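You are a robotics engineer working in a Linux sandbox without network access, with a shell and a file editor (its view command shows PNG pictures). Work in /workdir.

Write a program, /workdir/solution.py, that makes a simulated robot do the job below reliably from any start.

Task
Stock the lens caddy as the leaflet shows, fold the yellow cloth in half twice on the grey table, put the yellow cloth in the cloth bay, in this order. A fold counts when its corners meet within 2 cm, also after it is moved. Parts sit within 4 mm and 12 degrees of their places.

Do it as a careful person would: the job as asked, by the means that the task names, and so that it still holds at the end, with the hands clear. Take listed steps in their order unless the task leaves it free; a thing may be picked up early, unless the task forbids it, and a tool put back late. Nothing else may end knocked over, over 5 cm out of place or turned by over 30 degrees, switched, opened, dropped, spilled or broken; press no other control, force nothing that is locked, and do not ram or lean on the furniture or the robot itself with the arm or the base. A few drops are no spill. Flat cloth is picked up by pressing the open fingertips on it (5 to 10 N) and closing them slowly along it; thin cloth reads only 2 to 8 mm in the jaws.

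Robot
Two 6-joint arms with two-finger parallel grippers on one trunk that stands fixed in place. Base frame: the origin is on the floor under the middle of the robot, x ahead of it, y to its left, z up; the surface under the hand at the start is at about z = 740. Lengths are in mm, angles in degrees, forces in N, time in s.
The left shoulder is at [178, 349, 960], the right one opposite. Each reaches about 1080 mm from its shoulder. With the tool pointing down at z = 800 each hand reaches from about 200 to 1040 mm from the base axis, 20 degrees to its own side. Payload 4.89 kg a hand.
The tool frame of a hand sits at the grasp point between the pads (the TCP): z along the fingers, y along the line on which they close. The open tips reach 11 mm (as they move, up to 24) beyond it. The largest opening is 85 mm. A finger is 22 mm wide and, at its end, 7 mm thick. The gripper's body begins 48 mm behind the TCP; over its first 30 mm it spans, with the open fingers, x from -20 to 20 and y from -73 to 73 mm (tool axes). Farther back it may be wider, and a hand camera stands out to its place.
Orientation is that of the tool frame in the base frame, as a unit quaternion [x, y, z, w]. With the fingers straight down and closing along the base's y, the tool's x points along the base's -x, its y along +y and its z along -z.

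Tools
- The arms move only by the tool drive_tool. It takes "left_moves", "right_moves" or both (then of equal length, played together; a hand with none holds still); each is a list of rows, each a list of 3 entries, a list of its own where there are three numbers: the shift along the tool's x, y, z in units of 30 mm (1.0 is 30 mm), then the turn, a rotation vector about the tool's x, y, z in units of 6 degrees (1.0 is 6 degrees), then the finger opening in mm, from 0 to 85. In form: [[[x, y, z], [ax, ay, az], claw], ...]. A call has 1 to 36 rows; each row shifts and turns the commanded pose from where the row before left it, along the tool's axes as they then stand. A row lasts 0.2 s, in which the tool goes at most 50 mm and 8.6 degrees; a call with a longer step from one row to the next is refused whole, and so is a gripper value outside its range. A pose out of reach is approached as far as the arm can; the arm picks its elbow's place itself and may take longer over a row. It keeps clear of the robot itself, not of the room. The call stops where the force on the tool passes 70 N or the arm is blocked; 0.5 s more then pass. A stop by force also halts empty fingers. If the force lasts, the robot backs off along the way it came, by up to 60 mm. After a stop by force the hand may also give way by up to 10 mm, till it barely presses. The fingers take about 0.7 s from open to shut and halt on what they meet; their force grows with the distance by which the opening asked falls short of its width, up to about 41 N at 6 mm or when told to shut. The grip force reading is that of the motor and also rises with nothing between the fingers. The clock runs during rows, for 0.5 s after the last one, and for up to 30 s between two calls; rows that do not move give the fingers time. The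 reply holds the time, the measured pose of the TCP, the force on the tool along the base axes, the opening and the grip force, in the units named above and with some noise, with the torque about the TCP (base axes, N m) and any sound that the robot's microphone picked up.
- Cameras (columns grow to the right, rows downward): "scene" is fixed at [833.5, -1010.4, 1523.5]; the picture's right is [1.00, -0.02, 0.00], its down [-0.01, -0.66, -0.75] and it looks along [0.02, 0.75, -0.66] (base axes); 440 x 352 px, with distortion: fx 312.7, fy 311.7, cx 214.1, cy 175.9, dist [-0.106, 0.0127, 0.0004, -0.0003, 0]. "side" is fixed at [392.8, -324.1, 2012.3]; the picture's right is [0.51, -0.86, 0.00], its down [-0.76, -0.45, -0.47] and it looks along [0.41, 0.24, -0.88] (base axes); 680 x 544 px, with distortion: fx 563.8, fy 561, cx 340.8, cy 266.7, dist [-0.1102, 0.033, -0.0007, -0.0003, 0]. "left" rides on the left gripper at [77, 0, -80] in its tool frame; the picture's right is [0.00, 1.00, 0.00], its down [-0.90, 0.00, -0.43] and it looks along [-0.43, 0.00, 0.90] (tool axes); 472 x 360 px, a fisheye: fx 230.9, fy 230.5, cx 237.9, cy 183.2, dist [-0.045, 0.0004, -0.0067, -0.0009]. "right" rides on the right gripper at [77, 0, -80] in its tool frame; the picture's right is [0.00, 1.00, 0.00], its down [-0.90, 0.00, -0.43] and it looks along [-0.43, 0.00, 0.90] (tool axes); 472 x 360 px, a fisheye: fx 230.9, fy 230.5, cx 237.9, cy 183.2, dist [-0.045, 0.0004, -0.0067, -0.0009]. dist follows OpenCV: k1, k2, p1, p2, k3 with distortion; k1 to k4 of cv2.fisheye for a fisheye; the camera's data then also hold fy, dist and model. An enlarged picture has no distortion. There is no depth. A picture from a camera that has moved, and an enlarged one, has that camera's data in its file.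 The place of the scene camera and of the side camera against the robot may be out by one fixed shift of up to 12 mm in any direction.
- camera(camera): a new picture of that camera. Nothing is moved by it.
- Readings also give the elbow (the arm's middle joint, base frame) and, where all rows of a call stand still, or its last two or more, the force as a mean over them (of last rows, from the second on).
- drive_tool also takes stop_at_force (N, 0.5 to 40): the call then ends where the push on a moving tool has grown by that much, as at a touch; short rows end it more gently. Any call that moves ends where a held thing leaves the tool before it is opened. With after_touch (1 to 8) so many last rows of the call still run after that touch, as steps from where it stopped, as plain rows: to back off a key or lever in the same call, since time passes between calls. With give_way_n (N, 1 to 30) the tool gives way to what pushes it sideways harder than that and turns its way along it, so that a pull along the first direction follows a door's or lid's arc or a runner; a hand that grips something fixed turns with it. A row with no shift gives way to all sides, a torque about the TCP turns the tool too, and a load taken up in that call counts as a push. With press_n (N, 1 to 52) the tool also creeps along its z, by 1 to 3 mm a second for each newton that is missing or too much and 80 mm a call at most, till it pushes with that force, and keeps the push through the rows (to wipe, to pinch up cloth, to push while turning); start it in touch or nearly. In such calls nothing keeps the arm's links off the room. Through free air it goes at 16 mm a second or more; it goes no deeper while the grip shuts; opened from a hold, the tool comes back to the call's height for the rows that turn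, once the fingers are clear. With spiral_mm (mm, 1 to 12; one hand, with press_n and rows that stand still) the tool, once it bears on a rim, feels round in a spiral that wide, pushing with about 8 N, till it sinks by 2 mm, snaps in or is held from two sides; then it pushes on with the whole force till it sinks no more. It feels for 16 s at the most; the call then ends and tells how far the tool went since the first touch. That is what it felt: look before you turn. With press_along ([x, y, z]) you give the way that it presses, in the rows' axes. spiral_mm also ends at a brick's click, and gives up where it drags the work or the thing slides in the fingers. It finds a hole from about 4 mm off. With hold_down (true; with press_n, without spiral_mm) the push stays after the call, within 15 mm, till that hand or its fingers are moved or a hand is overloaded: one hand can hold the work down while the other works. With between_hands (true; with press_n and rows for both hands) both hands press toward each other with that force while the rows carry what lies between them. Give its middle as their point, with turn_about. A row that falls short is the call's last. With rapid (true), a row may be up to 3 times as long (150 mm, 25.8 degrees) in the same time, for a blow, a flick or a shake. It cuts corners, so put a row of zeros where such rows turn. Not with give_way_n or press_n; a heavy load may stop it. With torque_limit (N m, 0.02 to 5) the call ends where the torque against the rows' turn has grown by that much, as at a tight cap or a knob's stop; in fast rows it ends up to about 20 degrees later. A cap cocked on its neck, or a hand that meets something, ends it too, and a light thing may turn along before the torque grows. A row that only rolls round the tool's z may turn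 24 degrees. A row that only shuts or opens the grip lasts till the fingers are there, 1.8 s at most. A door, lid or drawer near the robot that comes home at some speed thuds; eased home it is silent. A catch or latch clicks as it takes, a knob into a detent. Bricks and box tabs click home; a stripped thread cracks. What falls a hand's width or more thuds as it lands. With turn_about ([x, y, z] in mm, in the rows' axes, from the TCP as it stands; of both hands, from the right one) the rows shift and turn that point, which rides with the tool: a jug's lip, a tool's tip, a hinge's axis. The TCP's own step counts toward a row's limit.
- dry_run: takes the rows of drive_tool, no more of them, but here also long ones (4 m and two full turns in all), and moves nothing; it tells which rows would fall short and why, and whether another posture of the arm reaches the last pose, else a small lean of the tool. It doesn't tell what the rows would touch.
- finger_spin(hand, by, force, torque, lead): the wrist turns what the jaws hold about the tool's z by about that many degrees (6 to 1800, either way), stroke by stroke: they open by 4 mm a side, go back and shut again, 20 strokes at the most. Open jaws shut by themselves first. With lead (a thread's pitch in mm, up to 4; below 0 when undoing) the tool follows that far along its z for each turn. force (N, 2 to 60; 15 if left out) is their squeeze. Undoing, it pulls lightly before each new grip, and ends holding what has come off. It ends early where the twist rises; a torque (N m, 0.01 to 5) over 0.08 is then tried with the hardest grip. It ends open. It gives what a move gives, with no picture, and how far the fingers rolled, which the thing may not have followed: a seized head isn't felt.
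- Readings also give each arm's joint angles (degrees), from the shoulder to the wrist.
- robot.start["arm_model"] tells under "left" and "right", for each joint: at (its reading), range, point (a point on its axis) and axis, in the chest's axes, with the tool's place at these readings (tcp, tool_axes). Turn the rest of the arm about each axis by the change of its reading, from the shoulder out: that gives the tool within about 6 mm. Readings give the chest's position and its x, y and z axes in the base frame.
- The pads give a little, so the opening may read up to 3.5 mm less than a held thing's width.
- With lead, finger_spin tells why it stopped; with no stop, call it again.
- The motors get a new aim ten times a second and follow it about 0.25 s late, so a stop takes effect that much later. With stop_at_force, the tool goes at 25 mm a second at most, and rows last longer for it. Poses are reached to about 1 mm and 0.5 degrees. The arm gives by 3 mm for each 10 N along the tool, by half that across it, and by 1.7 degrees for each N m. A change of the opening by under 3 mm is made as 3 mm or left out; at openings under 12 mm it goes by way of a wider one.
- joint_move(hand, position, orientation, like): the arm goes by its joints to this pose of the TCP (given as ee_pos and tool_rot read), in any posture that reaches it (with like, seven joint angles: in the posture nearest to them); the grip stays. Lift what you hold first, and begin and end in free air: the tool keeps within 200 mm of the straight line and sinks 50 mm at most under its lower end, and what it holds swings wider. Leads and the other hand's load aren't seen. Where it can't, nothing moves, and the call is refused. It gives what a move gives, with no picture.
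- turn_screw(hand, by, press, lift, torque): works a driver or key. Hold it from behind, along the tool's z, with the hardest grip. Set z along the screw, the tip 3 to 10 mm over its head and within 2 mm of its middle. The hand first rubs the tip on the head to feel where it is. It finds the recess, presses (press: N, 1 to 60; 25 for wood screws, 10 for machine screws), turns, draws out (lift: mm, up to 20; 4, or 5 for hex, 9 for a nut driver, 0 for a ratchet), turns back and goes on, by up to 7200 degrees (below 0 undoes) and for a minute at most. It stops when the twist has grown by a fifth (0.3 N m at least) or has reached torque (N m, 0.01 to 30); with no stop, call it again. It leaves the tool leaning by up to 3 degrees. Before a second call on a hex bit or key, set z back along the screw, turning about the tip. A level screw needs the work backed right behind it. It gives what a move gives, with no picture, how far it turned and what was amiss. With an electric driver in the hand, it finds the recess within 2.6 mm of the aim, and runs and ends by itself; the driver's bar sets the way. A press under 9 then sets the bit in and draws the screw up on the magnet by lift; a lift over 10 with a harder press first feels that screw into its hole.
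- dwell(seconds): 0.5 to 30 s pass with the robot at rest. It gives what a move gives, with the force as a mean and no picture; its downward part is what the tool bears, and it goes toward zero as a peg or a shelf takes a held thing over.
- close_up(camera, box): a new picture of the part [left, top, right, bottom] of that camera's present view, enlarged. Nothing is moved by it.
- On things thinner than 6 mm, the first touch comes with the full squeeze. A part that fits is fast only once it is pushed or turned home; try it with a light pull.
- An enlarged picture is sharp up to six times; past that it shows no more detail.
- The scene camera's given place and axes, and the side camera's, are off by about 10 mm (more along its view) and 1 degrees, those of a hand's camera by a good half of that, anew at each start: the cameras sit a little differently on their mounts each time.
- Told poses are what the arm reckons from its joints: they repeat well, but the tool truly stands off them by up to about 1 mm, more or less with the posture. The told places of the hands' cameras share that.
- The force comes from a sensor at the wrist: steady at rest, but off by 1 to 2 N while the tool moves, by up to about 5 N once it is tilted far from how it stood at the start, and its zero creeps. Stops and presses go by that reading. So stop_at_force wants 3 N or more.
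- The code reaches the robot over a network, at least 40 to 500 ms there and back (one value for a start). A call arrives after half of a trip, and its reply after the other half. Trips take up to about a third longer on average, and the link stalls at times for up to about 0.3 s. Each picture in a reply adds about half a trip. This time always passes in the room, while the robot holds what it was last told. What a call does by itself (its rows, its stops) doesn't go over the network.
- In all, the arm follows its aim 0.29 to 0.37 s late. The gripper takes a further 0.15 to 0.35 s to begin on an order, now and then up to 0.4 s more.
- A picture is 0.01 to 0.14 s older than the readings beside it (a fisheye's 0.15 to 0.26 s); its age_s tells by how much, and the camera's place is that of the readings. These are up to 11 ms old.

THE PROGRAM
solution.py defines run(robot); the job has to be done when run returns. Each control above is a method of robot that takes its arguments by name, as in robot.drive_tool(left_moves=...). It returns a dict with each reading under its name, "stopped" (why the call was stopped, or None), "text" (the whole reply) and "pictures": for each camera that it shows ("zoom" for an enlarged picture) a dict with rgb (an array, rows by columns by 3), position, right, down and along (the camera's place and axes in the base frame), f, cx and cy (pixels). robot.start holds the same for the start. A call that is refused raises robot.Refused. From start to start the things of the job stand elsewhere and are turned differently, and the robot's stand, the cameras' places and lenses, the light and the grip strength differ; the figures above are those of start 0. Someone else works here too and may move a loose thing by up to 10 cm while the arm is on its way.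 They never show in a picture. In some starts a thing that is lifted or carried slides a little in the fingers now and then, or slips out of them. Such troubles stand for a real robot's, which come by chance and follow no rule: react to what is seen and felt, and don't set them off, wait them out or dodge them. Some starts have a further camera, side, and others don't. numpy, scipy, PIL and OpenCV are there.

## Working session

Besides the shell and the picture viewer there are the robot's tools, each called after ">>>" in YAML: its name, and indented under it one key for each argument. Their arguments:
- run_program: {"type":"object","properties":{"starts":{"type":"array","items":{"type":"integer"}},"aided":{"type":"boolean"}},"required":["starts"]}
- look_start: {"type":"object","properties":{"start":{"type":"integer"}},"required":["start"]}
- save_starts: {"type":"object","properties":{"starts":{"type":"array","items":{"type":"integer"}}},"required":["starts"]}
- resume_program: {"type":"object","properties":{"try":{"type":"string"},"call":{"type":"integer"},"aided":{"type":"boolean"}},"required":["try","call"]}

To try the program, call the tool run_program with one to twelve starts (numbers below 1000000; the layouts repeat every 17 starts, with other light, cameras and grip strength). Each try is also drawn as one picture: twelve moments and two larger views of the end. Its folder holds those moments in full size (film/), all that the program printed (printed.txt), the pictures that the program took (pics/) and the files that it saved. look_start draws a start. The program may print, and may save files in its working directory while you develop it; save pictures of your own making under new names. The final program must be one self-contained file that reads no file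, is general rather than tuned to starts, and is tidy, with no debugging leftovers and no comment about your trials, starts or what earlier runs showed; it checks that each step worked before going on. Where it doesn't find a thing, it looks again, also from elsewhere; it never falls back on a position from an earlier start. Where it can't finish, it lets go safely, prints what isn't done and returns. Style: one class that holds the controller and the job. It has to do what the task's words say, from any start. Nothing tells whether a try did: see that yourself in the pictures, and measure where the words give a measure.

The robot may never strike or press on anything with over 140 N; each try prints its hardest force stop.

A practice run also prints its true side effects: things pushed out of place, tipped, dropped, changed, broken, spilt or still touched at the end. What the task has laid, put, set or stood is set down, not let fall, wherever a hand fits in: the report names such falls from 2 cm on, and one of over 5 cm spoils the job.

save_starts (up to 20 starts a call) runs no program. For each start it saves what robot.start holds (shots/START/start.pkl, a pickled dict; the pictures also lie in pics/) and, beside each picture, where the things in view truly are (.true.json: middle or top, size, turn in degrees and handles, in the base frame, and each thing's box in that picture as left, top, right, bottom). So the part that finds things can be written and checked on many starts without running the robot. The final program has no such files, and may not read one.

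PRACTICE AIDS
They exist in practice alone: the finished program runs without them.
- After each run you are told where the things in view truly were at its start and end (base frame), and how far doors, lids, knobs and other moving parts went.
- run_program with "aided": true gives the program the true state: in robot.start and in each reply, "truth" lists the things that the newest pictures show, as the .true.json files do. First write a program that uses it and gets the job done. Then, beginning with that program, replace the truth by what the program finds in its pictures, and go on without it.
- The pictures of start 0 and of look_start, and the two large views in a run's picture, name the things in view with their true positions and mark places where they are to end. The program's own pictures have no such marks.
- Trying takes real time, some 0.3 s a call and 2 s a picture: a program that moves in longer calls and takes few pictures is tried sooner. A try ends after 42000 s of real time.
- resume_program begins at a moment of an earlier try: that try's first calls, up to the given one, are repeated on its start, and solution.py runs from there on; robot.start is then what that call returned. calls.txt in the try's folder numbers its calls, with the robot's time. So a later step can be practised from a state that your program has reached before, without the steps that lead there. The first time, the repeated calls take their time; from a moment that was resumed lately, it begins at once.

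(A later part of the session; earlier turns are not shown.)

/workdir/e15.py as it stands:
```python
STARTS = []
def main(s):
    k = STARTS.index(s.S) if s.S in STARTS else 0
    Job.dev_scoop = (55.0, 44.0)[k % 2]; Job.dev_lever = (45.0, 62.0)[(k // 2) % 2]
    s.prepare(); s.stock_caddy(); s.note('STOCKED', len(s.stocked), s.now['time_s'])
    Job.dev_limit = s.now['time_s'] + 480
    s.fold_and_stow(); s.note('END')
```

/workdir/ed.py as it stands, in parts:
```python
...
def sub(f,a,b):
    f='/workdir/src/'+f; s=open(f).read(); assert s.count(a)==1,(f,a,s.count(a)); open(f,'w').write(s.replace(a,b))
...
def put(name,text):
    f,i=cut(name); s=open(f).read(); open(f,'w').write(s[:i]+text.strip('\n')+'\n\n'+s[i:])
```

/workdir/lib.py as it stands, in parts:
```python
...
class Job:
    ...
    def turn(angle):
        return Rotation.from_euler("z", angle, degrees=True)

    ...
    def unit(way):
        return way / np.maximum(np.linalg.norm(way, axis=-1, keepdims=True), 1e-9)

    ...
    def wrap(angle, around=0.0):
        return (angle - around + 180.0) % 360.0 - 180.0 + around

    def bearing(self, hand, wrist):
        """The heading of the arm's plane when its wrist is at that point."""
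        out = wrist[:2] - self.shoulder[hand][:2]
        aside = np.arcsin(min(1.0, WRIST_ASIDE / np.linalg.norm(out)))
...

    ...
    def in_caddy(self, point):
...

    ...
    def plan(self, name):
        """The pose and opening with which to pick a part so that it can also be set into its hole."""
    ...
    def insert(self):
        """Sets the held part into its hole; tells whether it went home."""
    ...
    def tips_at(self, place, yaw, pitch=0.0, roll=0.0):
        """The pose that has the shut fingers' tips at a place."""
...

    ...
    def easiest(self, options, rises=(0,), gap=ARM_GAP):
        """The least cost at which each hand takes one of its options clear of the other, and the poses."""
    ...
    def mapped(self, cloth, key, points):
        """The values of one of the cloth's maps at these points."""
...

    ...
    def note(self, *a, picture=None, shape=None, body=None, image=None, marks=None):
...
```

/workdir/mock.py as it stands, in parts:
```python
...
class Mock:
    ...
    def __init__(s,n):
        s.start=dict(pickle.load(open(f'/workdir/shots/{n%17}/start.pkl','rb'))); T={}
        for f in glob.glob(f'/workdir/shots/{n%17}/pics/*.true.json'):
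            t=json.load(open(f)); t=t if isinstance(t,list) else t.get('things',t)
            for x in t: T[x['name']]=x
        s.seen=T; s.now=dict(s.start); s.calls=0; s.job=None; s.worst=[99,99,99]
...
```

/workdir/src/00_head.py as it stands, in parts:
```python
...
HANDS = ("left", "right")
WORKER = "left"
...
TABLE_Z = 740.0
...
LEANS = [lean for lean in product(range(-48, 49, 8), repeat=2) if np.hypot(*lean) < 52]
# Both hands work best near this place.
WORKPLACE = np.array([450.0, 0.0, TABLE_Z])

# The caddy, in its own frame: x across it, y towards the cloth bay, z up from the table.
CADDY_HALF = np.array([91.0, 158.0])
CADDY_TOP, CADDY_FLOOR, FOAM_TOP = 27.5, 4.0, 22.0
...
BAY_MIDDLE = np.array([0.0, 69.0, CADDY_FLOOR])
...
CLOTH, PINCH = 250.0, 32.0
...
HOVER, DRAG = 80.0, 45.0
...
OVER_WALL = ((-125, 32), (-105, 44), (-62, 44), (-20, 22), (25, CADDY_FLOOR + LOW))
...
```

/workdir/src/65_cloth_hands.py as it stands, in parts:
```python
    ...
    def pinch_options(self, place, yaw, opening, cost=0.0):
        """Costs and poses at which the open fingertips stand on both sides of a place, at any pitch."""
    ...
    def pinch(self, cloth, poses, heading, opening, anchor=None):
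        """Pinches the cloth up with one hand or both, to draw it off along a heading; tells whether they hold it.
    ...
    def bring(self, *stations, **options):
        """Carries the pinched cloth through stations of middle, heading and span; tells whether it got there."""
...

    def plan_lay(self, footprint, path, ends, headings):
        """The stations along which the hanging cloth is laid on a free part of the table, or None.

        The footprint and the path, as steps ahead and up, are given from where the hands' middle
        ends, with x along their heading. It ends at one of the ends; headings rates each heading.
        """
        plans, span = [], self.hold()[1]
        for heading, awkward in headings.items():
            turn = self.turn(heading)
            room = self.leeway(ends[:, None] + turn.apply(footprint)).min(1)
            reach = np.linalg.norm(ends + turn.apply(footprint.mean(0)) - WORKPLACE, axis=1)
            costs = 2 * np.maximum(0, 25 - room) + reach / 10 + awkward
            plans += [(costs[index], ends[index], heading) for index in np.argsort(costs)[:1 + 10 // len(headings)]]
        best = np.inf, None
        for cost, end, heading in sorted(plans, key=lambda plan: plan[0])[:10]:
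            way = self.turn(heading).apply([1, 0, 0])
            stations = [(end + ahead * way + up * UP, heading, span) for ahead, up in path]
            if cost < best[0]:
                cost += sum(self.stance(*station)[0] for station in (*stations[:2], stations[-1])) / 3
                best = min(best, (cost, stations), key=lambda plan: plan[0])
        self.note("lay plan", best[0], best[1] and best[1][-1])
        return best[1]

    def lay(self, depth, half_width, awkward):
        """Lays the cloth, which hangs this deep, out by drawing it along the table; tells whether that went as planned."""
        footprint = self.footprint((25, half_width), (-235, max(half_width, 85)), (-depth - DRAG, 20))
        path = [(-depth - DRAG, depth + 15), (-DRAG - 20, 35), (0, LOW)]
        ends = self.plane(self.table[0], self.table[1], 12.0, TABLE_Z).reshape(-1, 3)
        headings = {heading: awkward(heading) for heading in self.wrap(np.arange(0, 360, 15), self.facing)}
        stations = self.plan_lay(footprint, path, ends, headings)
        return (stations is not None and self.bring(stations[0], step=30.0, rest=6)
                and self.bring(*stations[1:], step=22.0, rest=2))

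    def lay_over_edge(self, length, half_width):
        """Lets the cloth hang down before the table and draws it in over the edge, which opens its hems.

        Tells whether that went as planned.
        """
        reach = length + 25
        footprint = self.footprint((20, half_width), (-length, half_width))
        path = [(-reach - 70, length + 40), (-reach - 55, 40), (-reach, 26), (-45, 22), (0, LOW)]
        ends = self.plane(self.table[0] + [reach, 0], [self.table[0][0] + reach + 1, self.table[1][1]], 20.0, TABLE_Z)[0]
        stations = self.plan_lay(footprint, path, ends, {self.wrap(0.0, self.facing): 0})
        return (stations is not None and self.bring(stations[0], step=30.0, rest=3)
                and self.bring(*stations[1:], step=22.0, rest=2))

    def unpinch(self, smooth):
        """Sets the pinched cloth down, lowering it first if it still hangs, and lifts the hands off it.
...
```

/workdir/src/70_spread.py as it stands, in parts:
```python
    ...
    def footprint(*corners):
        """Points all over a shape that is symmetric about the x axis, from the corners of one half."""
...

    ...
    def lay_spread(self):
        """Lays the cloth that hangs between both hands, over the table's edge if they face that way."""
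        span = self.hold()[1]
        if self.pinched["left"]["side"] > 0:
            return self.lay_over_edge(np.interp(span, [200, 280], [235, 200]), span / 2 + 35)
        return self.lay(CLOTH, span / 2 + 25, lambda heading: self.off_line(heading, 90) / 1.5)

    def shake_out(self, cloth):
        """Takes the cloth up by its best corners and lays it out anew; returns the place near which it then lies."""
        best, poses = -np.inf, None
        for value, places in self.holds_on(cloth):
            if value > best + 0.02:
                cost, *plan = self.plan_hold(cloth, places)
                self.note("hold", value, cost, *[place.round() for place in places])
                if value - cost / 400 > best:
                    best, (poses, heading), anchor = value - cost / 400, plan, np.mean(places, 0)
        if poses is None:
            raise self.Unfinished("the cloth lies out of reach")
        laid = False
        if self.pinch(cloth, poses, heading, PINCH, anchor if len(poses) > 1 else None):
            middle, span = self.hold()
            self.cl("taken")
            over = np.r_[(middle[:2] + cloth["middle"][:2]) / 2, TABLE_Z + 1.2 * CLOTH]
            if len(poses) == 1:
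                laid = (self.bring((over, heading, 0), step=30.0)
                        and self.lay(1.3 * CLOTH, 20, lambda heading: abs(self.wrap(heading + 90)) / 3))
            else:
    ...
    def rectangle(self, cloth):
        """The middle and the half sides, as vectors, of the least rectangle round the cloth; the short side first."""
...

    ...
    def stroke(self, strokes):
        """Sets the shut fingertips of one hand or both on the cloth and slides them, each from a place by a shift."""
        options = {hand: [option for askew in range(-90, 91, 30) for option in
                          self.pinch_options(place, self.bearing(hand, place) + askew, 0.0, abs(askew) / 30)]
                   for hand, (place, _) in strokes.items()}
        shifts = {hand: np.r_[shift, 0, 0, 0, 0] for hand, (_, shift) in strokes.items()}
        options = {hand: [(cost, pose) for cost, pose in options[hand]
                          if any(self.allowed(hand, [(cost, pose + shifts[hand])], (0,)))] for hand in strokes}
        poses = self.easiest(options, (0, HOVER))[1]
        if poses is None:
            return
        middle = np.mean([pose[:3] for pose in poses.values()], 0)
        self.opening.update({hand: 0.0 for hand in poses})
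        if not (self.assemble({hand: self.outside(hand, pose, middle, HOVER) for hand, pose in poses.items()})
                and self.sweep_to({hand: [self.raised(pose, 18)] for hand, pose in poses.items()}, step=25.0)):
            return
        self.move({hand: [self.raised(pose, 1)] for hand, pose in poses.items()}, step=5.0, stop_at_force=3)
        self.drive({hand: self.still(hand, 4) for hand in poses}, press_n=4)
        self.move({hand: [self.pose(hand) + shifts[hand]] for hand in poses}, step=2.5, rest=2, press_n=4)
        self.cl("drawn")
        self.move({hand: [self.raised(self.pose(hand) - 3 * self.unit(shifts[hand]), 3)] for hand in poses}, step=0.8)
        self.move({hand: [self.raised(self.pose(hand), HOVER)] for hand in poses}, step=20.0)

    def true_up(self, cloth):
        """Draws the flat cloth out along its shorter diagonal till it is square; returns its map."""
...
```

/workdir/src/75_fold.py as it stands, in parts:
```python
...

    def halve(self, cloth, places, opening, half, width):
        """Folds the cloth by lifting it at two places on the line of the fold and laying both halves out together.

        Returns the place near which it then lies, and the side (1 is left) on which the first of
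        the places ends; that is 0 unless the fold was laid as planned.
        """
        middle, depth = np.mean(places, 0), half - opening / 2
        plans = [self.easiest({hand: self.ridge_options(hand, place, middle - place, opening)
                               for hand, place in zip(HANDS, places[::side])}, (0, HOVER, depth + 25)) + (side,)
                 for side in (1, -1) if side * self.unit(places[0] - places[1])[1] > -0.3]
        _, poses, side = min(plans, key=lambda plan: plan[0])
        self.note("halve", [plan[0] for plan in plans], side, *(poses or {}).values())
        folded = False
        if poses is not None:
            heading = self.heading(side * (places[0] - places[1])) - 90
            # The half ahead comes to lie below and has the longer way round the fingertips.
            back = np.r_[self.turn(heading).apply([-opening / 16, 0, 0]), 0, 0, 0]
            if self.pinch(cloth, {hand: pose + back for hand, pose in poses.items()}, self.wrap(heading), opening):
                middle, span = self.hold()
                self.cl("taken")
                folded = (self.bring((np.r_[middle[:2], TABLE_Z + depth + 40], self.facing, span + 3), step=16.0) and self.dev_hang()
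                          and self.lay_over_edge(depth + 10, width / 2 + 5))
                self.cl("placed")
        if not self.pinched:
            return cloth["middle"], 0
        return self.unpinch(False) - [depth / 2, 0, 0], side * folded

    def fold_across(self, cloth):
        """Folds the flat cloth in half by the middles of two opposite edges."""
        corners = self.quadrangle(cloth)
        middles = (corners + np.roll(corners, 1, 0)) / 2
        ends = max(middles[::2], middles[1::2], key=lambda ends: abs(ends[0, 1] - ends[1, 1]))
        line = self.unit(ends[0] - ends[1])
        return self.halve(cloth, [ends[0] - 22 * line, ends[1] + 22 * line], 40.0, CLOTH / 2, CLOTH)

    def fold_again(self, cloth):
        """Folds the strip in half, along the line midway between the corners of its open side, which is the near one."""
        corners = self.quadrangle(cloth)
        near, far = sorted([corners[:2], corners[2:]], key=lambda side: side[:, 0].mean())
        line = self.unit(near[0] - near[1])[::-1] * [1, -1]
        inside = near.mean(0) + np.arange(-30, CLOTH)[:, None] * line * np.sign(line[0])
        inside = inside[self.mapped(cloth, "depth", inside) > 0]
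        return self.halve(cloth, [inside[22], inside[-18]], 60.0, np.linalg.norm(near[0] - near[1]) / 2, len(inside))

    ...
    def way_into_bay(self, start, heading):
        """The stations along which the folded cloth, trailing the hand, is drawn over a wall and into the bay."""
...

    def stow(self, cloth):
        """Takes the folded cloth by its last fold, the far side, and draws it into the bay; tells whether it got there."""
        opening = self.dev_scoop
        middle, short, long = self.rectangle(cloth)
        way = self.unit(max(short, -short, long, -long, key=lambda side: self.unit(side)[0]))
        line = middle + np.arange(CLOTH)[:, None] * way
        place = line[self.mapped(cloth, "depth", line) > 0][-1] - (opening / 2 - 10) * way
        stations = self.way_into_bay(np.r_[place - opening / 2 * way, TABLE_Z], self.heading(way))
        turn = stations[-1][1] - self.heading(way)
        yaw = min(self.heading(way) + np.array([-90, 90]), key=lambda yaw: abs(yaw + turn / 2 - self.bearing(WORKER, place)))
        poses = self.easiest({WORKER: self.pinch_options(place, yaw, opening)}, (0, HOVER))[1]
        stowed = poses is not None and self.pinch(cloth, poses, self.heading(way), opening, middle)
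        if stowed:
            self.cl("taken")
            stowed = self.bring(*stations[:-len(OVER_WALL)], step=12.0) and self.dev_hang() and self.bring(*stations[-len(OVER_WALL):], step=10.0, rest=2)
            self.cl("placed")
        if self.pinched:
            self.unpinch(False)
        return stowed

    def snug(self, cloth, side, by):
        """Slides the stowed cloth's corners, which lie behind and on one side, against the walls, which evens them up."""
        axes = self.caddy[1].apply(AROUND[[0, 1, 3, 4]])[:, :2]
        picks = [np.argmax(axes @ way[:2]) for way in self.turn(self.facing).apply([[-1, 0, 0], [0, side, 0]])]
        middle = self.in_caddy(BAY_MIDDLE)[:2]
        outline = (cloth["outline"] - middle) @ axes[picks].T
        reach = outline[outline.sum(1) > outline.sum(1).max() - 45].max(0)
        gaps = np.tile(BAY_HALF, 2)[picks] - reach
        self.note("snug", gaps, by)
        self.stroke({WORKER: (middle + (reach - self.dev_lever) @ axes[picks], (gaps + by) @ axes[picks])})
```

```bash
cd /workdir && cat > /tmp/p.py <<'EOF'
import sys; sys.path.insert(0,'/workdir')
from ed import *
put('stance','''
    def stance(self, middle, heading, span, grips=None):
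        """The cost and the poses, leaning as little as they may, of holding the cloth in this way."""
        options = {}
        for hand, grip in (grips or self.pinched).items():
            place = middle + self.turn(heading).apply([0, grip["side"] * span / 2, 0])
            wanted = heading + grip["twist"]
            yaw = np.clip(wanted, *(self.bearing(hand, place) + np.array([-145, 145])))
            sideways = 1.5 if place[2] > TABLE_Z + 35 else 6.0
            options[hand] = [(np.hypot(pitch - grip["pitch"], sideways * roll) / 3 + abs(wanted - yaw),
                              self.tips_at(place, yaw, pitch, roll)) for pitch, roll in LEANS if sideways * abs(roll) < 150]
        return self.easiest(options)
''')
sub('65_cloth_hands.py','def plan_lay(self, footprint, path, ends, headings):','def plan_lay(self, footprint, path, ends, headings, aim):')
sub('65_cloth_hands.py','''It ends at one of the ends; headings rates each heading.''','''It ends at one of the ends, best with the cloth near the aim;
        headings rates each heading.''')
sub('65_cloth_hands.py','turn.apply(footprint.mean(0)) - WORKPLACE, axis=1)','turn.apply(footprint.mean(0)) - aim, axis=1)')
sub('65_cloth_hands.py','stations = self.plan_lay(footprint, path, ends, headings)','stations = self.plan_lay(footprint, path, ends, headings, WORKPLACE)')
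sub('65_cloth_hands.py','def lay_over_edge(self, length, half_width):','def lay_over_edge(self, length, half_width, aim):')
sub('65_cloth_hands.py','{self.wrap(0.0, self.facing): 0})','{self.wrap(0.0, self.facing): 0}, aim)')
sub('70_spread.py','span / 2 + 35)','span / 2 + 35, WORKPLACE)')
sub('75_fold.py','def halve(self, cloth, places, opening, half, width):','def halve(self, cloth, places, opening, half, width, lane):')
sub('75_fold.py','''        Returns the place near which it then lies, and the side''','''        It is laid as near as can be to the y given as lane.
        Returns the place near which it then lies, and the side''')
sub('75_fold.py','self.lay_over_edge(depth + 10, width / 2 + 5))','self.lay_over_edge(depth + 10, width / 2 + 5, [self.table[0][0] + 80, lane, TABLE_Z]))')
sub('75_fold.py','40.0, CLOTH / 2, CLOTH)','40.0, CLOTH / 2, CLOTH, FOLDING_LANE)')
sub('75_fold.py','''        return self.halve(cloth, [inside[22], inside[-18]], 60.0, np.linalg.norm(near[0] - near[1]) / 2, len(inside))''',
'''        lane = max(self.in_caddy(BAY_MIDDLE)[1] - 230, 2 * FOLDING_LANE)
        return self.halve(cloth, [inside[22], inside[-18]], 60.0, np.linalg.norm(near[0] - near[1]) / 2, len(inside), lane)''')
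sub('00_head.py','''WORKPLACE = np.array([450.0, 0.0, TABLE_Z])
''','''WORKPLACE = np.array([450.0, 0.0, TABLE_Z])
# At this y the hands can stand one behind the other with the least lean.
FOLDING_LANE = -125.0
''')
put('stow','''
    def stow(self, cloth):
        """Takes the folded cloth by its last fold, the far side, and draws it into the bay; tells whether it got there."""
        opening = self.dev_scoop
        middle, short, long = self.rectangle(cloth)
        way = self.unit(max(short, -short, long, -long, key=lambda side: self.unit(side)[0]))
        line, heading = middle + np.arange(CLOTH)[:, None] * way, self.heading(way)
        place = line[self.mapped(cloth, "depth", line) > 0][-1] - (opening / 2 - 10) * way
        stations = self.way_into_bay(np.r_[place - opening / 2 * way, TABLE_Z], heading)
        plans = []
        for hand, twist in product(HANDS, (-90, 90)):
            yaw = self.wrap(heading + twist, self.bearing(hand, place))
            cost, poses = self.easiest({hand: self.pinch_options(place, yaw, opening)}, (0, HOVER))
            grips = {hand: dict(side=0, twist=yaw - heading, pitch=0)}
            plans.append((cost + np.mean([self.stance(*station, grips)[0] for station in stations]), poses))
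        cost, poses = min(plans, key=lambda plan: plan[0])
        self.note("stow", *[plan[0] for plan in plans])
        stowed = cost < np.inf and self.pinch(cloth, poses, heading, opening, middle)
        if stowed:
            self.cl("taken")
            stowed = self.bring(*stations[:-len(OVER_WALL)], step=12.0) and self.dev_hang() and self.bring(*stations[-len(OVER_WALL):], step=10.0, rest=2)
            self.cl("placed")
        if self.pinched:
            self.unpinch(False)
        return stowed
''')
sub('75_fold.py','''        self.stroke({WORKER: (middle + (reach - self.dev_lever) @ axes[picks], (gaps + by) @ axes[picks])})''',
'''        stroke = middle + (reach - self.dev_lever) @ axes[picks], (gaps + by) @ axes[picks]
        return any(self.stroke({hand: stroke}) for hand in HANDS)''')
sub('70_spread.py','''each from a place by a shift."""''','''each from a place by a shift.

        Tells whether they could get there.
        """''')
sub('70_spread.py','''        if poses is None:
            return
''','''        if poses is None:
            return False
''')
sub('70_spread.py','''step=25.0)):
            return
''','''step=25.0)):
            return False
''')
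sub('70_spread.py','''HOVER)] for hand in poses}, step=20.0)
''','''HOVER)] for hand in poses}, step=20.0)
        return True
''')
EOF
python3 /tmp/p.py && ./b.sh e15.py && (python3 mock.py q 0 1 2 3 4 5 6 7 8 > /tmp/o1 & python3 mock.py q 9 10 11 12 13 14 15 16 > /tmp/o2; wait; cat /tmp/o1 /tmp/o2 | sed 's/| iron[^|]*//; s/  */ /g')
```

```text
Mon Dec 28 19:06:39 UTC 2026
0 | [ 607 -640] | cpu 7 sim 233 | a [ 859 -219] h0 w[ 25 -12 0] | b [ 861 -299] h0 w[28 -2 3] | f1 -1 [ 747 -119] h0 w[99 4 17] | f2 -1 [ 736 -119] h0 w[51 53 -5] | stow True [961 137] h72 w[99 13 -5] | snug 0 [961 137] h72 w[99 99 99]
1 | [ 457 -740] | cpu 7 sim 240 | a [ 709 -140] h0 w[23 3 13] | b [ 708 -140] h0 w[23 0 51] | f1 -1 [ 597 -120] h0 w[89 13 64] | f2 -1 [ 586 -140] h0 w[28 40 48] | stow True [820 122] h73 w[99 7 36] | snug 7 [820 122] h73 w[99 6 38]
2 | [ 507 -740] | cpu 7 sim 242 | a [ 759 -140] h0 w[23 3 4] | b [ 758 -140] h0 w[21 0 29] | f1 -1 [ 647 -120] h0 w[89 26 99] | f2 -1 [636 -79] h0 w[26 17 16] | stow True [883 175] h86 w[99 7 2] | snug 7 [883 175] h86 w[99 14 20]
3 | [ 557 -640] | cpu 9 sim 247 | a [ 809 -119] h0 w[23 6 12] | b [ 808 -280] h0 w[21 -2 3] | f1 -1 [ 697 -120] h0 w[89 57 7] | f2 -1 [686 -80] h0 w[24 52 6] | stow True [831 165] h83 w[99 8 3] | snug 7 [831 165] h83 w[99 21 33]
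4 | [ 407 -690] | cpu 9 sim 247 | a [659 -69] h0 w[23 0 48] | b [660 -89] h0 w[26 1 35] | f1 -1 [ 547 -130] h0 w[89 23 15] | f2 -1 [536 -30] h0 w[32 11 69] | stow True [773 229] h88 w[99 7 80] | snug 7 [773 229] h88 w[99 14 99]
5 | [ 557 -740] | cpu 9 sim 248 | a [ 808 -120] h0 w[23 0 9] | b [ 808 -139] h0 w[21 0 7] | f1 -1 [ 697 -119] h0 w[89 21 15] | f2 -1 [686 -60] h0 w[24 3 6] | stow True [912 195] h91 w[99 7 1] | snug 7 [912 195] h91 w[99 12 -4]
6 | [ 557 -690] | cpu 9 sim 259 | a [ 808 -169] h0 w[23 0 6] | b [ 810 -349] h0 w[22 0 4] | f1 -1 [ 696 -169] h0 w[99 31 23] | f2 -1 [ 686 -150] h0 w[29 61 3] | stow True [802 113] h95 w[99 8 -9] | snug 8 [802 113] h95 w[ 99 16 -24]
7 | [ 407 -790] | cpu 7 sim 241 | a [ 659 -189] h0 w[23 5 26] | b [ 660 -189] h0 w[24 9 10] | f1 -1 [ 547 -129] h0 w[89 12 15] | f2 -1 [ 536 -130] h0 w[32 7 7] | stow True [761 133] h85 w[99 7 38] | snug 7 [761 133] h85 w[99 9 83]
8 | [ 457 -640] | cpu 8 sim 243 | a [709 -60] h0 w[23 0 94] | b [ 710 -219] h0 w[24 -4 23] | f1 -1 [ 597 -120] h0 w[89 67 64] | f2 -1 [586 -39] h0 w[28 47 54] | stow True [818 204] h66 w[99 7 99] | snug 7 [818 204] h66 w[99 8 80]
9 | [ 457 -790] | cpu 8 sim 256 | a [ 709 -290] h0 w[ 13 -2 -100] | b [ 710 -289] h0 w[22 -2 11] | f1 -1 [ 597 -230] h0 w[89 17 3] | f2 -1 [ 586 -170] h0 w[37 6 -4] | stow True [805 78] h95 w[99 7 7] | snug 8 [805 78] h95 w[99 10 -7]
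10 | [ 507 -740] | cpu 9 sim 247 | a [ 758 -120] h0 w[23 0 18] | b [ 758 -139] h0 w[23 0 29] | f1 -1 [ 647 -119] h0 w[89 31 99] | f2 -1 [636 -59] h0 w[26 13 16] | stow True [879 191] h86 w[99 7 2] | snug 7 [879 191] h86 w[99 13 29]
11 | [ 507 -740] | cpu 9 sim 256 | a [ 758 -240] h0 w[23 0 11] | b [ 760 -300] h0 w[26 -2 11] | f1 -1 [ 647 -200] h0 w[89 29 -3] | f2 -1 [ 636 -219] h0 w[32 53 4] | stow True [797 31] h73 w[99 8 39] | snug 8 [797 31] h73 w[99 20 14]
12 | [ 557 -790] | cpu 7 sim 250 | a [ 808 -290] h0 w[18 -2 6] | b [ 811 -329] h0 w[22 -2 0] | f1 -1 [ 697 -149] h0 w[99 22 10] | f2 -1 [ 686 -249] h0 w[27 51 3] | stow True [887 -8] h35 w[99 13 -8] | snug 8 [887 -8] h35 w[ 99 12 -21]
13 | [ 557 -690] | cpu 9 sim 247 | a [809 -89] h0 w[23 9 3] | b [810 -89] h0 w[25 2 1] | f1 -1 [ 697 -130] h0 w[89 24 38] | f2 -1 [686 -9] h0 w[25 6 0] | stow True [916 243] h91 w[99 7 5] | snug 7 [916 243] h91 w[99 11 4]
14 | [ 557 -740] | cpu 9 sim 244 | a [ 808 -119] h0 w[23 0 4] | b [ 808 -140] h0 w[21 0 6] | f1 -1 [ 697 -120] h0 w[89 15 99] | f2 -1 [686 -80] h0 w[24 8 6] | stow True [871 190] h90 w[97 7 4] | snug 7 [871 190] h90 w[99 8 0]
15 | [ 557 -790] | cpu 7 sim 258 | a [ 808 -270] h0 w[ 18 -10 6] | b [ 810 -329] h0 w[24 0 0] | f1 -1 [ 697 -130] h0 w[99 26 9] | f2 -1 [ 686 -250] h0 w[25 34 0] | stow True [850 7] h87 w[99 8 6] | snug 8 [850 7] h87 w[99 19 -8]
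16 | [ 507 -690] | cpu 8 sim 245 | a [759 -89] h0 w[23 9 33] | b [760 -90] h0 w[26 2 44] | f1 -1 [ 647 -129] h0 w[89 15 99] | f2 -1 [636 10] h0 w[27 9 10] | stow True [816 262] h98 w[85 7 20] | snug 7 [816 262] h98 w[99 9 66]
```

```bash
cd /workdir && cat t33.py devlib.py; ls runs | tr '\n' ' ' | cut -c1-1500; cat src/45_spot.py src/30_caddy.py
```

```text
from devlib import *
import json,time
def pic(j,f):
    p=json.load(open(f[:-3]+'json')); p={k:(np.array(v) if isinstance(v,list) else v) for k,v in p.items()}
    p['rgb']=cv2.imread(f)[...,::-1].copy(); p['hand']=f.split('_')[-1][:-4]; return redevelop(j,p)
def truth(s):
    T={}
    for f in glob.glob(f'/workdir/shots/{s%17}/pics/*.true.json'):
        for t in json.load(open(f))['things']: T[t['name']]=t
    return T
def mk(D,H=265,z0=2):
    C=np.array([[0,-210,z0],[0,210,z0],[D,210,H],[D,-210,H]],float)
    P=np.concatenate([np.linspace(a,b,22)[1:-1] for a,b in zip(C,np.roll(C,-1,0))]); T=np.repeat(Job.unit(np.roll(C,-1,0)-C),20,0)
    return lambda picture,body:(P,T,{})
if __name__=='__main__':
  ims=[]
  for d in sorted(glob.glob('runs/0{08}_*')+glob.glob('runs/009_*')+glob.glob('runs/010_*')):
    s=int(d.split('start')[1]); j=job(s); tc=np.array(truth(s)['grey table']['top'])
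    ps=[pic(j,f) for f in sorted(glob.glob(d+'/pics/*_right.png'))[1:3]]
    body=(tc+[47,-370,0],Rotation.identity()); sh=j.plane((-40,-40),(41,41),4.,0).reshape(-1,3); out=[]
    for D in range(60,200,10):
        sc=sum(j.sweep(p,mk(D),body,sh,4.) for p in ps)/2; out.append((round(sc.max(),2),D,sh[sc.argmax()][:2].tolist()))
    b=max(out); print(d,b); ims.append(draw(j,ps[-1],mk(b[1]),(body[0]+np.r_[b[2],0],body[1])))
  grid(ims[-4:],4)
import pickle,glob,sys
from lib import *
np.set_printoptions(precision=2,suppress=True,linewidth=200)
def job(s=0):
    class R: Refused=Exception
    r=R(); r.start=pickle.load(open(f'/workdir/shots/{s%17}/start.pkl','rb')); j=Job(r); j.note=lambda *a,**k:None; j.keep=lambda *a,**k:None; return j
def redevelop(j,pic,opening=85,mount=None):
    h=pic['hand']
    if mount is not None: j.mount[h]=np.array(mount)
    A=np.array([pic['right'],pic['down'],pic['along']]).T
    A0=np.array([[0,1,0],[-.9031,0,-.4294],[-.4294,0,.9031]]).T
    R=Rotation.from_matrix(A@A0.T); p=pic['position']-R.apply(CAMERA_PLACE)
    y,pi,ro=(R*FINGERS_DOWN.inv()).as_euler('ZYX',degrees=True); j.skews[h]=[]
    return j.develop(h,{k:v for k,v in pic.items() if k not in ('eye','axes')},np.r_[p,y,-pi,ro],pic.get('opening',opening))
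def draw(j,pic,shape,body,k=1):
    im=cv2.resize(pic['rgb'],None,fx=k,fy=k,interpolation=cv2.INTER_CUBIC); pts,_,_=shape(pic,body)
    for u in (j.project(pic,body[0]+body[1].apply(pts))+.5)*k-.5: cv2.circle(im,(int(u[0]*16),int(u[1]*16)),14,(255,0,255),-1,cv2.LINE_AA,4)
    return im
def grid(ims,cols,out='/tmp/a.png'):
    ims=list(ims); H=max(i.shape[0] for i in ims); W=max(i.shape[1] for i in ims)
    ims=[cv2.copyMakeBorder(np.ascontiguousarray(i),0,H-i.shape[0],0,W-i.shape[1],0) for i in ims]
    while len(ims)%cols: ims.append(ims[0]*0)
    cv2.imwrite(out,np.vstack([np.hstack(ims[i:i+cols]) for i in range(0,len(ims),cols)])[...,::-1])
002_start4 003_start1 004_start1 004_start10 004_start11 004_start3 005_start10 005_start11 005_start16 005_start5 005_start7 005_start8 006_start0 006_start12 006_start3 006_start9 007_start0 007_start12 007_start3 007_start5 007_start7 007_start9 008_start0 008_start3 008_start5 008_start7 009_start0 009_start1 009_start2 009_start4 009_start5 009_start6 010_start1 010_start2 010_start4 010_start6 010_start7 010_start8 011_start1 011_start10 011_start14 012_start1 012_start10 012_start2 013_start0 013_start1 013_start10 013_start16 013_start2 013_start8 014_start0 014_start1 014_start10 014_start13 014_start14 014_start16 014_start2 014_start4 014_start7 014_start8 015_start2 016_start2 017_start2 018_start2 019_start2 020_start2 021_start2 022_start2 023_start1 024_start1 025_start1 026_start1 027_start1 028_start1 029_start1 030_start1 031_start1 032_start1 033_start1 034_start1 035_start1 036_start1 037_start1 038_start1 039_start0 039_start10 039_start14 039_start2 039_start4 039_start8 040_start0 040_start1 040_start10 040_start11 040_start2 040_start3 040_start4 040_start5 040_start6 040_start7 040_start8 040_start9 041_start11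 041_start12 041_start13 041_start24 041_start25 041_start3 041_start4 041_start5 041_start6 041_start7 041_start8 041_start9 
    def surface(self, name, body):
        """Points all over a part."""
        heights, radii = np.array([point[:2] for point in PARTS[name]["profile"]], float).T
        angle = np.linspace(0, 2 * np.pi, 16, endpoint=False)
        ring = np.stack([np.cos(angle), np.sin(angle), 0 * angle], -1)
        heights = np.maximum.accumulate(heights) + 1e-3 * np.arange(len(heights))
        points = [np.interp(z, heights, radii) * ring + z * UP for z in np.linspace(0, self.height(name), 13)]
        return body[0] + body[1].apply(np.concatenate(points))

    def without(self, picture, names):
        """The picture with these parts marked as hiding what lies behind them."""
        clear = picture["open"].copy()
        for name in names:
            pixels = np.clip(self.project(picture, self.surface(name, self.parts[name])), -3000, 3000)
            hull = cv2.convexHull(pixels.astype(np.int32))
            cv2.fillConvexPoly(clear, hull, 0.0)
            cv2.polylines(clear, [hull], True, 0.0, 3)
        return dict(picture, open=clear)

    def shows(self, picture, points):
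        """Whether the points are in view, not far off and not behind the fingers."""
        points = np.atleast_2d(points)
        near = np.linalg.norm(points - picture["eye"], axis=-1) < 620
        return np.mean(near & (self.sample(picture["open"], self.project(picture, points)) > 0.99)) > 0.8

    def hints(self, name, pictures, level, count):
        """The places on a level over the table at which the pictures agree on a part's telling colour."""
        colour = PARTS[name]["mark"][0]
        grid = self.plane(self.table[0], self.table[1], 4.0, TABLE_Z + level)
        hint = self.share(pictures, [self.coloured(picture, colour) for picture in pictures], grid)[0]
        hint = ndimage.gaussian_filter(hint, 1.5) - 0.7 * ndimage.gaussian_filter(hint, 9.0)
        for other, body in self.parts.items():
            middle = body[0] + body[1].apply(self.height(other) / 2 * UP)
            hint[np.linalg.norm(grid[..., :2] - middle[:2], axis=-1) < PARTS[other]["hole"][2] + 8] = 0
        hint[grid[..., 1] < self.table[1][1] - 900] = 0
        peaks = (hint == ndimage.maximum_filter(hint, 7)) & (hint > 0.1)
        return grid[peaks][np.argsort(-hint[peaks])[:4 * count if colour == "speck" else count]]

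    def rate(self, name, pictures, bodies, span, pitch):
        """Shifts each guess at a part to where the pictures together fit it best; the best first, with scores."""
        shifts = self.plane((-span, -span), (span + 0.1, span + 0.1), pitch, 0).reshape(-1, 3)
        shape, found = self.part_shape(name), []
        for body in bodies:
            views = [picture for picture in pictures if self.shows(picture, body[0] + body[1].apply(30 * UP))]
            views = sorted(views, key=lambda picture: np.linalg.norm(picture["eye"] - body[0]))[:4]
            if views:
                scores = sum(self.sweep(picture, shape, body, shifts, pitch) for picture in views) / (len(views) + 0.4)
                found.append((scores.max(), (body[0] + shifts[scores.argmax()], body[1])))
        return sorted(found, key=lambda entry: -entry[0])

    def resting(self, name, mark, heading, tilt):
        """A part tilted towards a heading, with its mark over this place and its lowest point on the ground."""
        rotation = Rotation.from_euler("ZY", [heading, tilt], degrees=True)
        foot = mark - rotation.apply(PARTS[name]["mark"][1] * UP)
        points = self.surface(name, (foot, rotation))
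        lowest = points[points[:, 2].argmin()]
        return foot + (self.ground(mark if tilt % 90 == 0 else lowest) - lowest[2]) * UP, rotation

    def spot_part(self, name, pictures):
        """A part that stands upright, or None."""
        places = self.hints(name, pictures, PARTS[name]["mark"][1], 6)
        found = self.rate(name, pictures, [self.resting(name, place, 0, 0) for place in places], 12, 3.0)
        self.note("spot", name, [(round(float(s), 2), b[0].round().tolist()) for s, b in found[:3]])
        for score, body in found[:4]:
            body = body if score > 0.45 else score > 0.2 and self.inspect(name, body, 12)
            if body:
                return body
        return None

    def spot_fallen(self, name, pictures):
        """A part that lies, leans or stands on its head, or None."""
        radius = PARTS[name]["hole"][2]
        places = [*self.hints(name, pictures, radius + 3, 3), *self.hints(name, pictures, FOAM_TOP + radius, 2)]
        guesses = [self.resting(name, place, heading, 90) for place in places for heading in range(0, 360, 20)]
        guesses += [self.resting(name, place, 0, tilt) for place in places for tilt in (0, 180)]
        tried = []
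        for score, body in self.rate(name, pictures, guesses, 16, 4.0):
            mark = body[0] + body[1].apply(PARTS[name]["mark"][1] * UP)
            if len(tried) < 3 and score > 0.08 and all(np.linalg.norm(mark - other) > 50 for other in tried):
                tried.append(mark)
                self.note("fallen?", name, score, body[0], body[1].apply(UP))
                found = self.inspect_fallen(name, mark)
                if found:
                    return found
        return None

    def inspect_fallen(self, name, mark):
        """Looks from three sides at a part that may lie in any way near a place."""
        pictures = []
        for turn, lean in ((0, 0), (70, 22), (-70, 22)):
            if self.go_see(mark, 280, turn, lean):
                pictures.append(self.without(self.look(WORKER, mark + 105 * AROUND), set(self.parts) - {name}))
        ways = [(heading, 90) for heading in range(0, 360, 10)] + [(0, 0), (0, 180)]
        ways += [(heading, tilt) for tilt in (15, 32, 50, 65, 78, 102, 115, 130) for heading in range(0, 360, 20)]
        guesses = [self.resting(name, mark, *way) for way in ways]
        guesses += [(foot + lift * UP, rotation) for foot, rotation in guesses[:36] for lift in (-18, 10, 20)]
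        shape, fits = self.part_shape(name), []
        for _, body in self.rate(name, pictures, guesses, 16, 4.0)[:10]:
            for reach in (5.0, 3.0, 1.5, 1.0):
                matches = [self.match(picture, shape, body, reach) for picture in pictures]
                body, quality = self.solve(matches, body, [5, 5, 5, 8, 8, 0], body[1])
            fits += [(score * quality, body) for score, _ in self.rate(name, pictures, [body], 0, 1.5)]
        score, body = max(fits, key=lambda fit: fit[0], default=(0, None))
        for picture in pictures[:3] if body else ():
            self.note("fallen", name, score, body[0], body[1].apply(UP), picture=picture, shape=shape, body=body)
        return body if score > 0.22 else None

    def ground(self, place):
        """The height of what a thing at this place would stand on."""
        local = self.caddy[1].inv().apply(np.r_[place[:2], TABLE_Z] - self.caddy[0])
        if (np.abs(local[:2]) > CADDY_HALF).any():
            return TABLE_Z
        sunk = any(np.hypot(*(local[:2] - part["hole"][:2])) < part["hole"][2] / 2 for part in PARTS.values())
        return TABLE_Z + (CADDY_FLOOR if sunk or local[1] > BAY_MIDDLE[1] - BAY_HALF[1] else FOAM_TOP)

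    def fit_part(self, name, picture, body, span):
        """An upright part as a picture shows it within span of a place, or None."""
        shape = self.part_shape(name)
        nearer = [other for other, (place, _) in self.parts.items() if other != name
                  and np.linalg.norm(place - picture["eye"]) < np.linalg.norm(body[0] - picture["eye"])]
        picture = self.without(picture, nearer)
        body, score = self.search(picture, shape, body, span, 2.0)
        body, quality = self.align(picture, shape, body, [2, 2, 0, 0, 0, 0])
        self.note("fit", name, score, quality, body[0], picture=picture, shape=shape, body=body)
        return body if score > 0.27 and quality > 0.55 else None

    def go_see(self, point, distance, turn, lean):
        """Brings the working hand's camera to bear on a point; tells whether it could."""
        for more in range(0, 150, 25):
            pose = self.viewpoint(WORKER, point, distance + more, self.bearing(WORKER, point) + turn, lean)
            if pose is not None:
                return not self.travel(WORKER, pose, rest=2)
        return False

    def inspect(self, name, body, span):
        """Looks closely, from one side after another, for an upright part near a place."""
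        for turn in (0, 60, -60):
            if self.go_see(body[0] + 30 * UP, 250, turn, 25):
                found = self.fit_part(name, self.look(WORKER, self.around(name, body, span)), body, span)
                if found:
                    return found
        return None

    def around(self, name, body, span):
        """Points that bound a part wherever it is within span."""
        return (self.surface(name, body)[::4, None] + (span + 6) * AROUND).reshape(-1, 3)

    def find_caddy(self, pictures):
        """Finds the caddy anew, and with it the parts that it holds."""
        body = self.spot_caddy(pictures)
        if body is None:
            return False
        self.caddy = body
        return self.check_caddy() if self.mount[WORKER].any() else self.calibrate(WORKER)

    def check_caddy(self):
        """Looks, from one side after another, for the caddy near its place; tells whether it is there."""
        return any(self.go_see(self.in_caddy(FOAM_MIDDLE), 330, turn, 0) and self.follow_caddy(self.look(WORKER), 16)
                   for turn in (0, 70, -70))

    def follow_caddy(self, picture, span):
        """Brings the caddy's place up to date from a picture; tells whether the picture showed it."""
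        if self.held:
            self.carried()
        body, quality = self.fit_caddy(self.without(picture, self.parts), span)
        self.note("caddy", quality, body[0], body[1].as_euler("ZYX", degrees=True)[0], picture=self.without(picture, self.parts), shape=self.caddy_shape, body=body)
        if quality < 0.55:
            return False
        self.caddy = body
        self.parts.update({name: (self.hole(name), Rotation.identity()) for name in self.stocked})
        return True

    def find_things(self):
        """Finds the caddy, the cloth and every loose part anew."""
        self.parts = {}
        for _ in range(3):
            pictures = self.overview(WORKER)
            if self.find_caddy(pictures):
                break
        else:
            raise self.Unfinished("the caddy was not found")
        pictures = [self.mounted(picture, self.mount[WORKER]) for picture in pictures]
        self.heap = self.spot_cloth(pictures)
        for spot in (self.spot_part, self.spot_fallen):
            for name in sorted(PARTS, key=lambda name: PARTS[name]["mark"][0] == "speck"):
                body = name not in self.parts and spot(name, pictures)
                if body:
                    self.parts[name] = body

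    # --------------------------------------------------------------- the caddy

    def in_caddy(self, point):
        return self.caddy[0] + self.caddy[1].apply(point)

    def hole(self, name):
        """Where a part's foot stands when it is in its hole."""
        return self.in_caddy([*PARTS[name]["hole"][:2], CADDY_FLOOR])

    def caddy_shape(self, picture, body):
        """The rims of the empty holes and the walls' upper edges."""
        points, tangents = [], []
        for name, part in PARTS.items():
            if name not in self.stocked:
                x, y, radius = part["hole"]
                angle = np.linspace(0, 2 * np.pi, 40, endpoint=False)
                ring = np.stack([np.cos(angle), np.sin(angle), 0 * angle], -1)
                points.append([x, y, FOAM_TOP] + radius * ring)
                tangents.append(np.cross(UP, ring))
        eye = body[1].inv().apply(picture["eye"] - body[0])
        for axis in (0, 1):
            for sign in (-1, 1):
                wall = np.zeros((int(CADDY_HALF[1 - axis] / 8), 3))
                wall[:, axis] = sign * CADDY_HALF[axis]
                wall[:, 1 - axis] = np.linspace(-0.95, 0.95, len(wall)) * CADDY_HALF[1 - axis]
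                wall[:, 2] = CADDY_TOP if sign * eye[axis] < CADDY_HALF[axis] else 0.5
                points.append(wall)
                tangents.append(np.tile(np.eye(3)[1 - axis], (len(wall), 1)))
        return np.concatenate(points), np.concatenate(tangents), {}

    def spot_caddy(self, pictures):
        """The caddy's rough place from its blue bay and dark foam, or None."""
        grid = self.plane(self.table[0] - 30, self.table[1] + 30, 5.0, TABLE_Z + 20)
        blue = [self.coloured(picture, "blue") | self.stowed & self.coloured(picture, "yellow") for picture in pictures]
        dark = [tint | (picture["hsv"][..., 2] < 0.62) for tint, picture in zip(blue, pictures)]
        blue, dark = (self.share(pictures, masks, grid)[0].astype(np.float32) for masks in (blue, dark))
        around = self.plane((-200, -200), (201, 201), 5.0, 0)
        best, most = None, 0.75
        for angle in range(0, 360, 3):
            local = self.turn(-angle).apply(around.reshape(-1, 3))[:, :2].reshape(*around.shape[:2], 2)
            outside = (np.abs(local) - CADDY_HALF).max(-1)
            bay, foam = (outside < 0) & (local[..., 1] > -15), (outside < 0) & (local[..., 1] < -15)
            rim = (outside > 4) & (outside < 20)
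            score = (cv2.filter2D(blue, -1, bay / bay.sum() - 0.5 * foam / foam.sum() - 0.5 * rim / rim.sum())
                     + cv2.filter2D(dark, -1, 0.7 * (foam / foam.sum() - rim / rim.sum())))
            if score.max() > most:
                most = score.max()
                best = grid.reshape(-1, 3)[score.argmax()] * [1, 1, 0] + TABLE_Z * UP, self.turn(angle)
        self.note("spot caddy", most)
        return best

    def fit_caddy(self, picture, span):
        """The caddy as a picture shows it, within span of where it was, and the fit's quality."""
        turns = [self.turn(angle) * self.caddy[1] for angle in ((-2.5, 0, 2.5) if span > 6 else (0,))]
        body, _ = max((self.search(picture, self.caddy_shape, (self.caddy[0], rotation), span, 2.0)
                       for rotation in turns), key=lambda found: found[1])
        slack = [3, 3, 0, 0, 0, 2 if span > 6 else 0.2] if self.mount[picture["hand"]].any() else [3, 3, 5, 0.5, 0.5, 2]
        return self.align(picture, self.caddy_shape, body, slack, (3.0, 1.5, 1.0))

    def foam_corners(self):
        return self.in_caddy([[x, y, FOAM_TOP] for x in (-102, 102) for y in (-168, -8)])

    def calibrate(self, hand):
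        """Finds how the hand's camera sits on its mount, from views of the caddy's holes."""
        self.opening[hand] = 85.0
        matches = []
        for yaw, distance, lean, aside in CALIBRATION_VIEWS:
            middle = self.in_caddy(FOAM_MIDDLE)
            yaw += self.bearing(hand, middle)
            poses = (self.viewpoint(hand, middle + self.turn(yaw).apply([0, aside, 0]), distance + more, yaw, lean)
                     for more in range(0, 200, 25))
            pose = next((pose for pose in poses if pose is not None), None)
            if pose is None:
                continue
            self.travel(hand, pose, TABLE_Z + 160, rest=2)
            picture = self.look(hand, self.foam_corners())
            body, quality = self.fit_caddy(picture, 26)
            if quality > 0.55:
                matches.append(self.match(picture, self.caddy_shape, body, 1.0))
        if len(matches) < 4:
            return False
        slack = [20, 20, 0, 0, 0, 5, 1, 1, 1, 0.12, 0.12, 0.12]
        body, quality = self.solve(matches, self.caddy, slack)
        matches = [self.match(self.mounted(pair["picture"], self.mount[hand]), self.caddy_shape, body, 1.0)
                   for pair in matches]
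        body, quality = self.solve(matches, body, slack)
        self.note("calibration", hand, self.mount[hand], quality, body[0], body[1].as_euler("ZYX", degrees=True)[0])
        if quality < 0.65:
            self.mount[hand] = np.zeros(6)
            return False
        self.caddy = body
        return True
```

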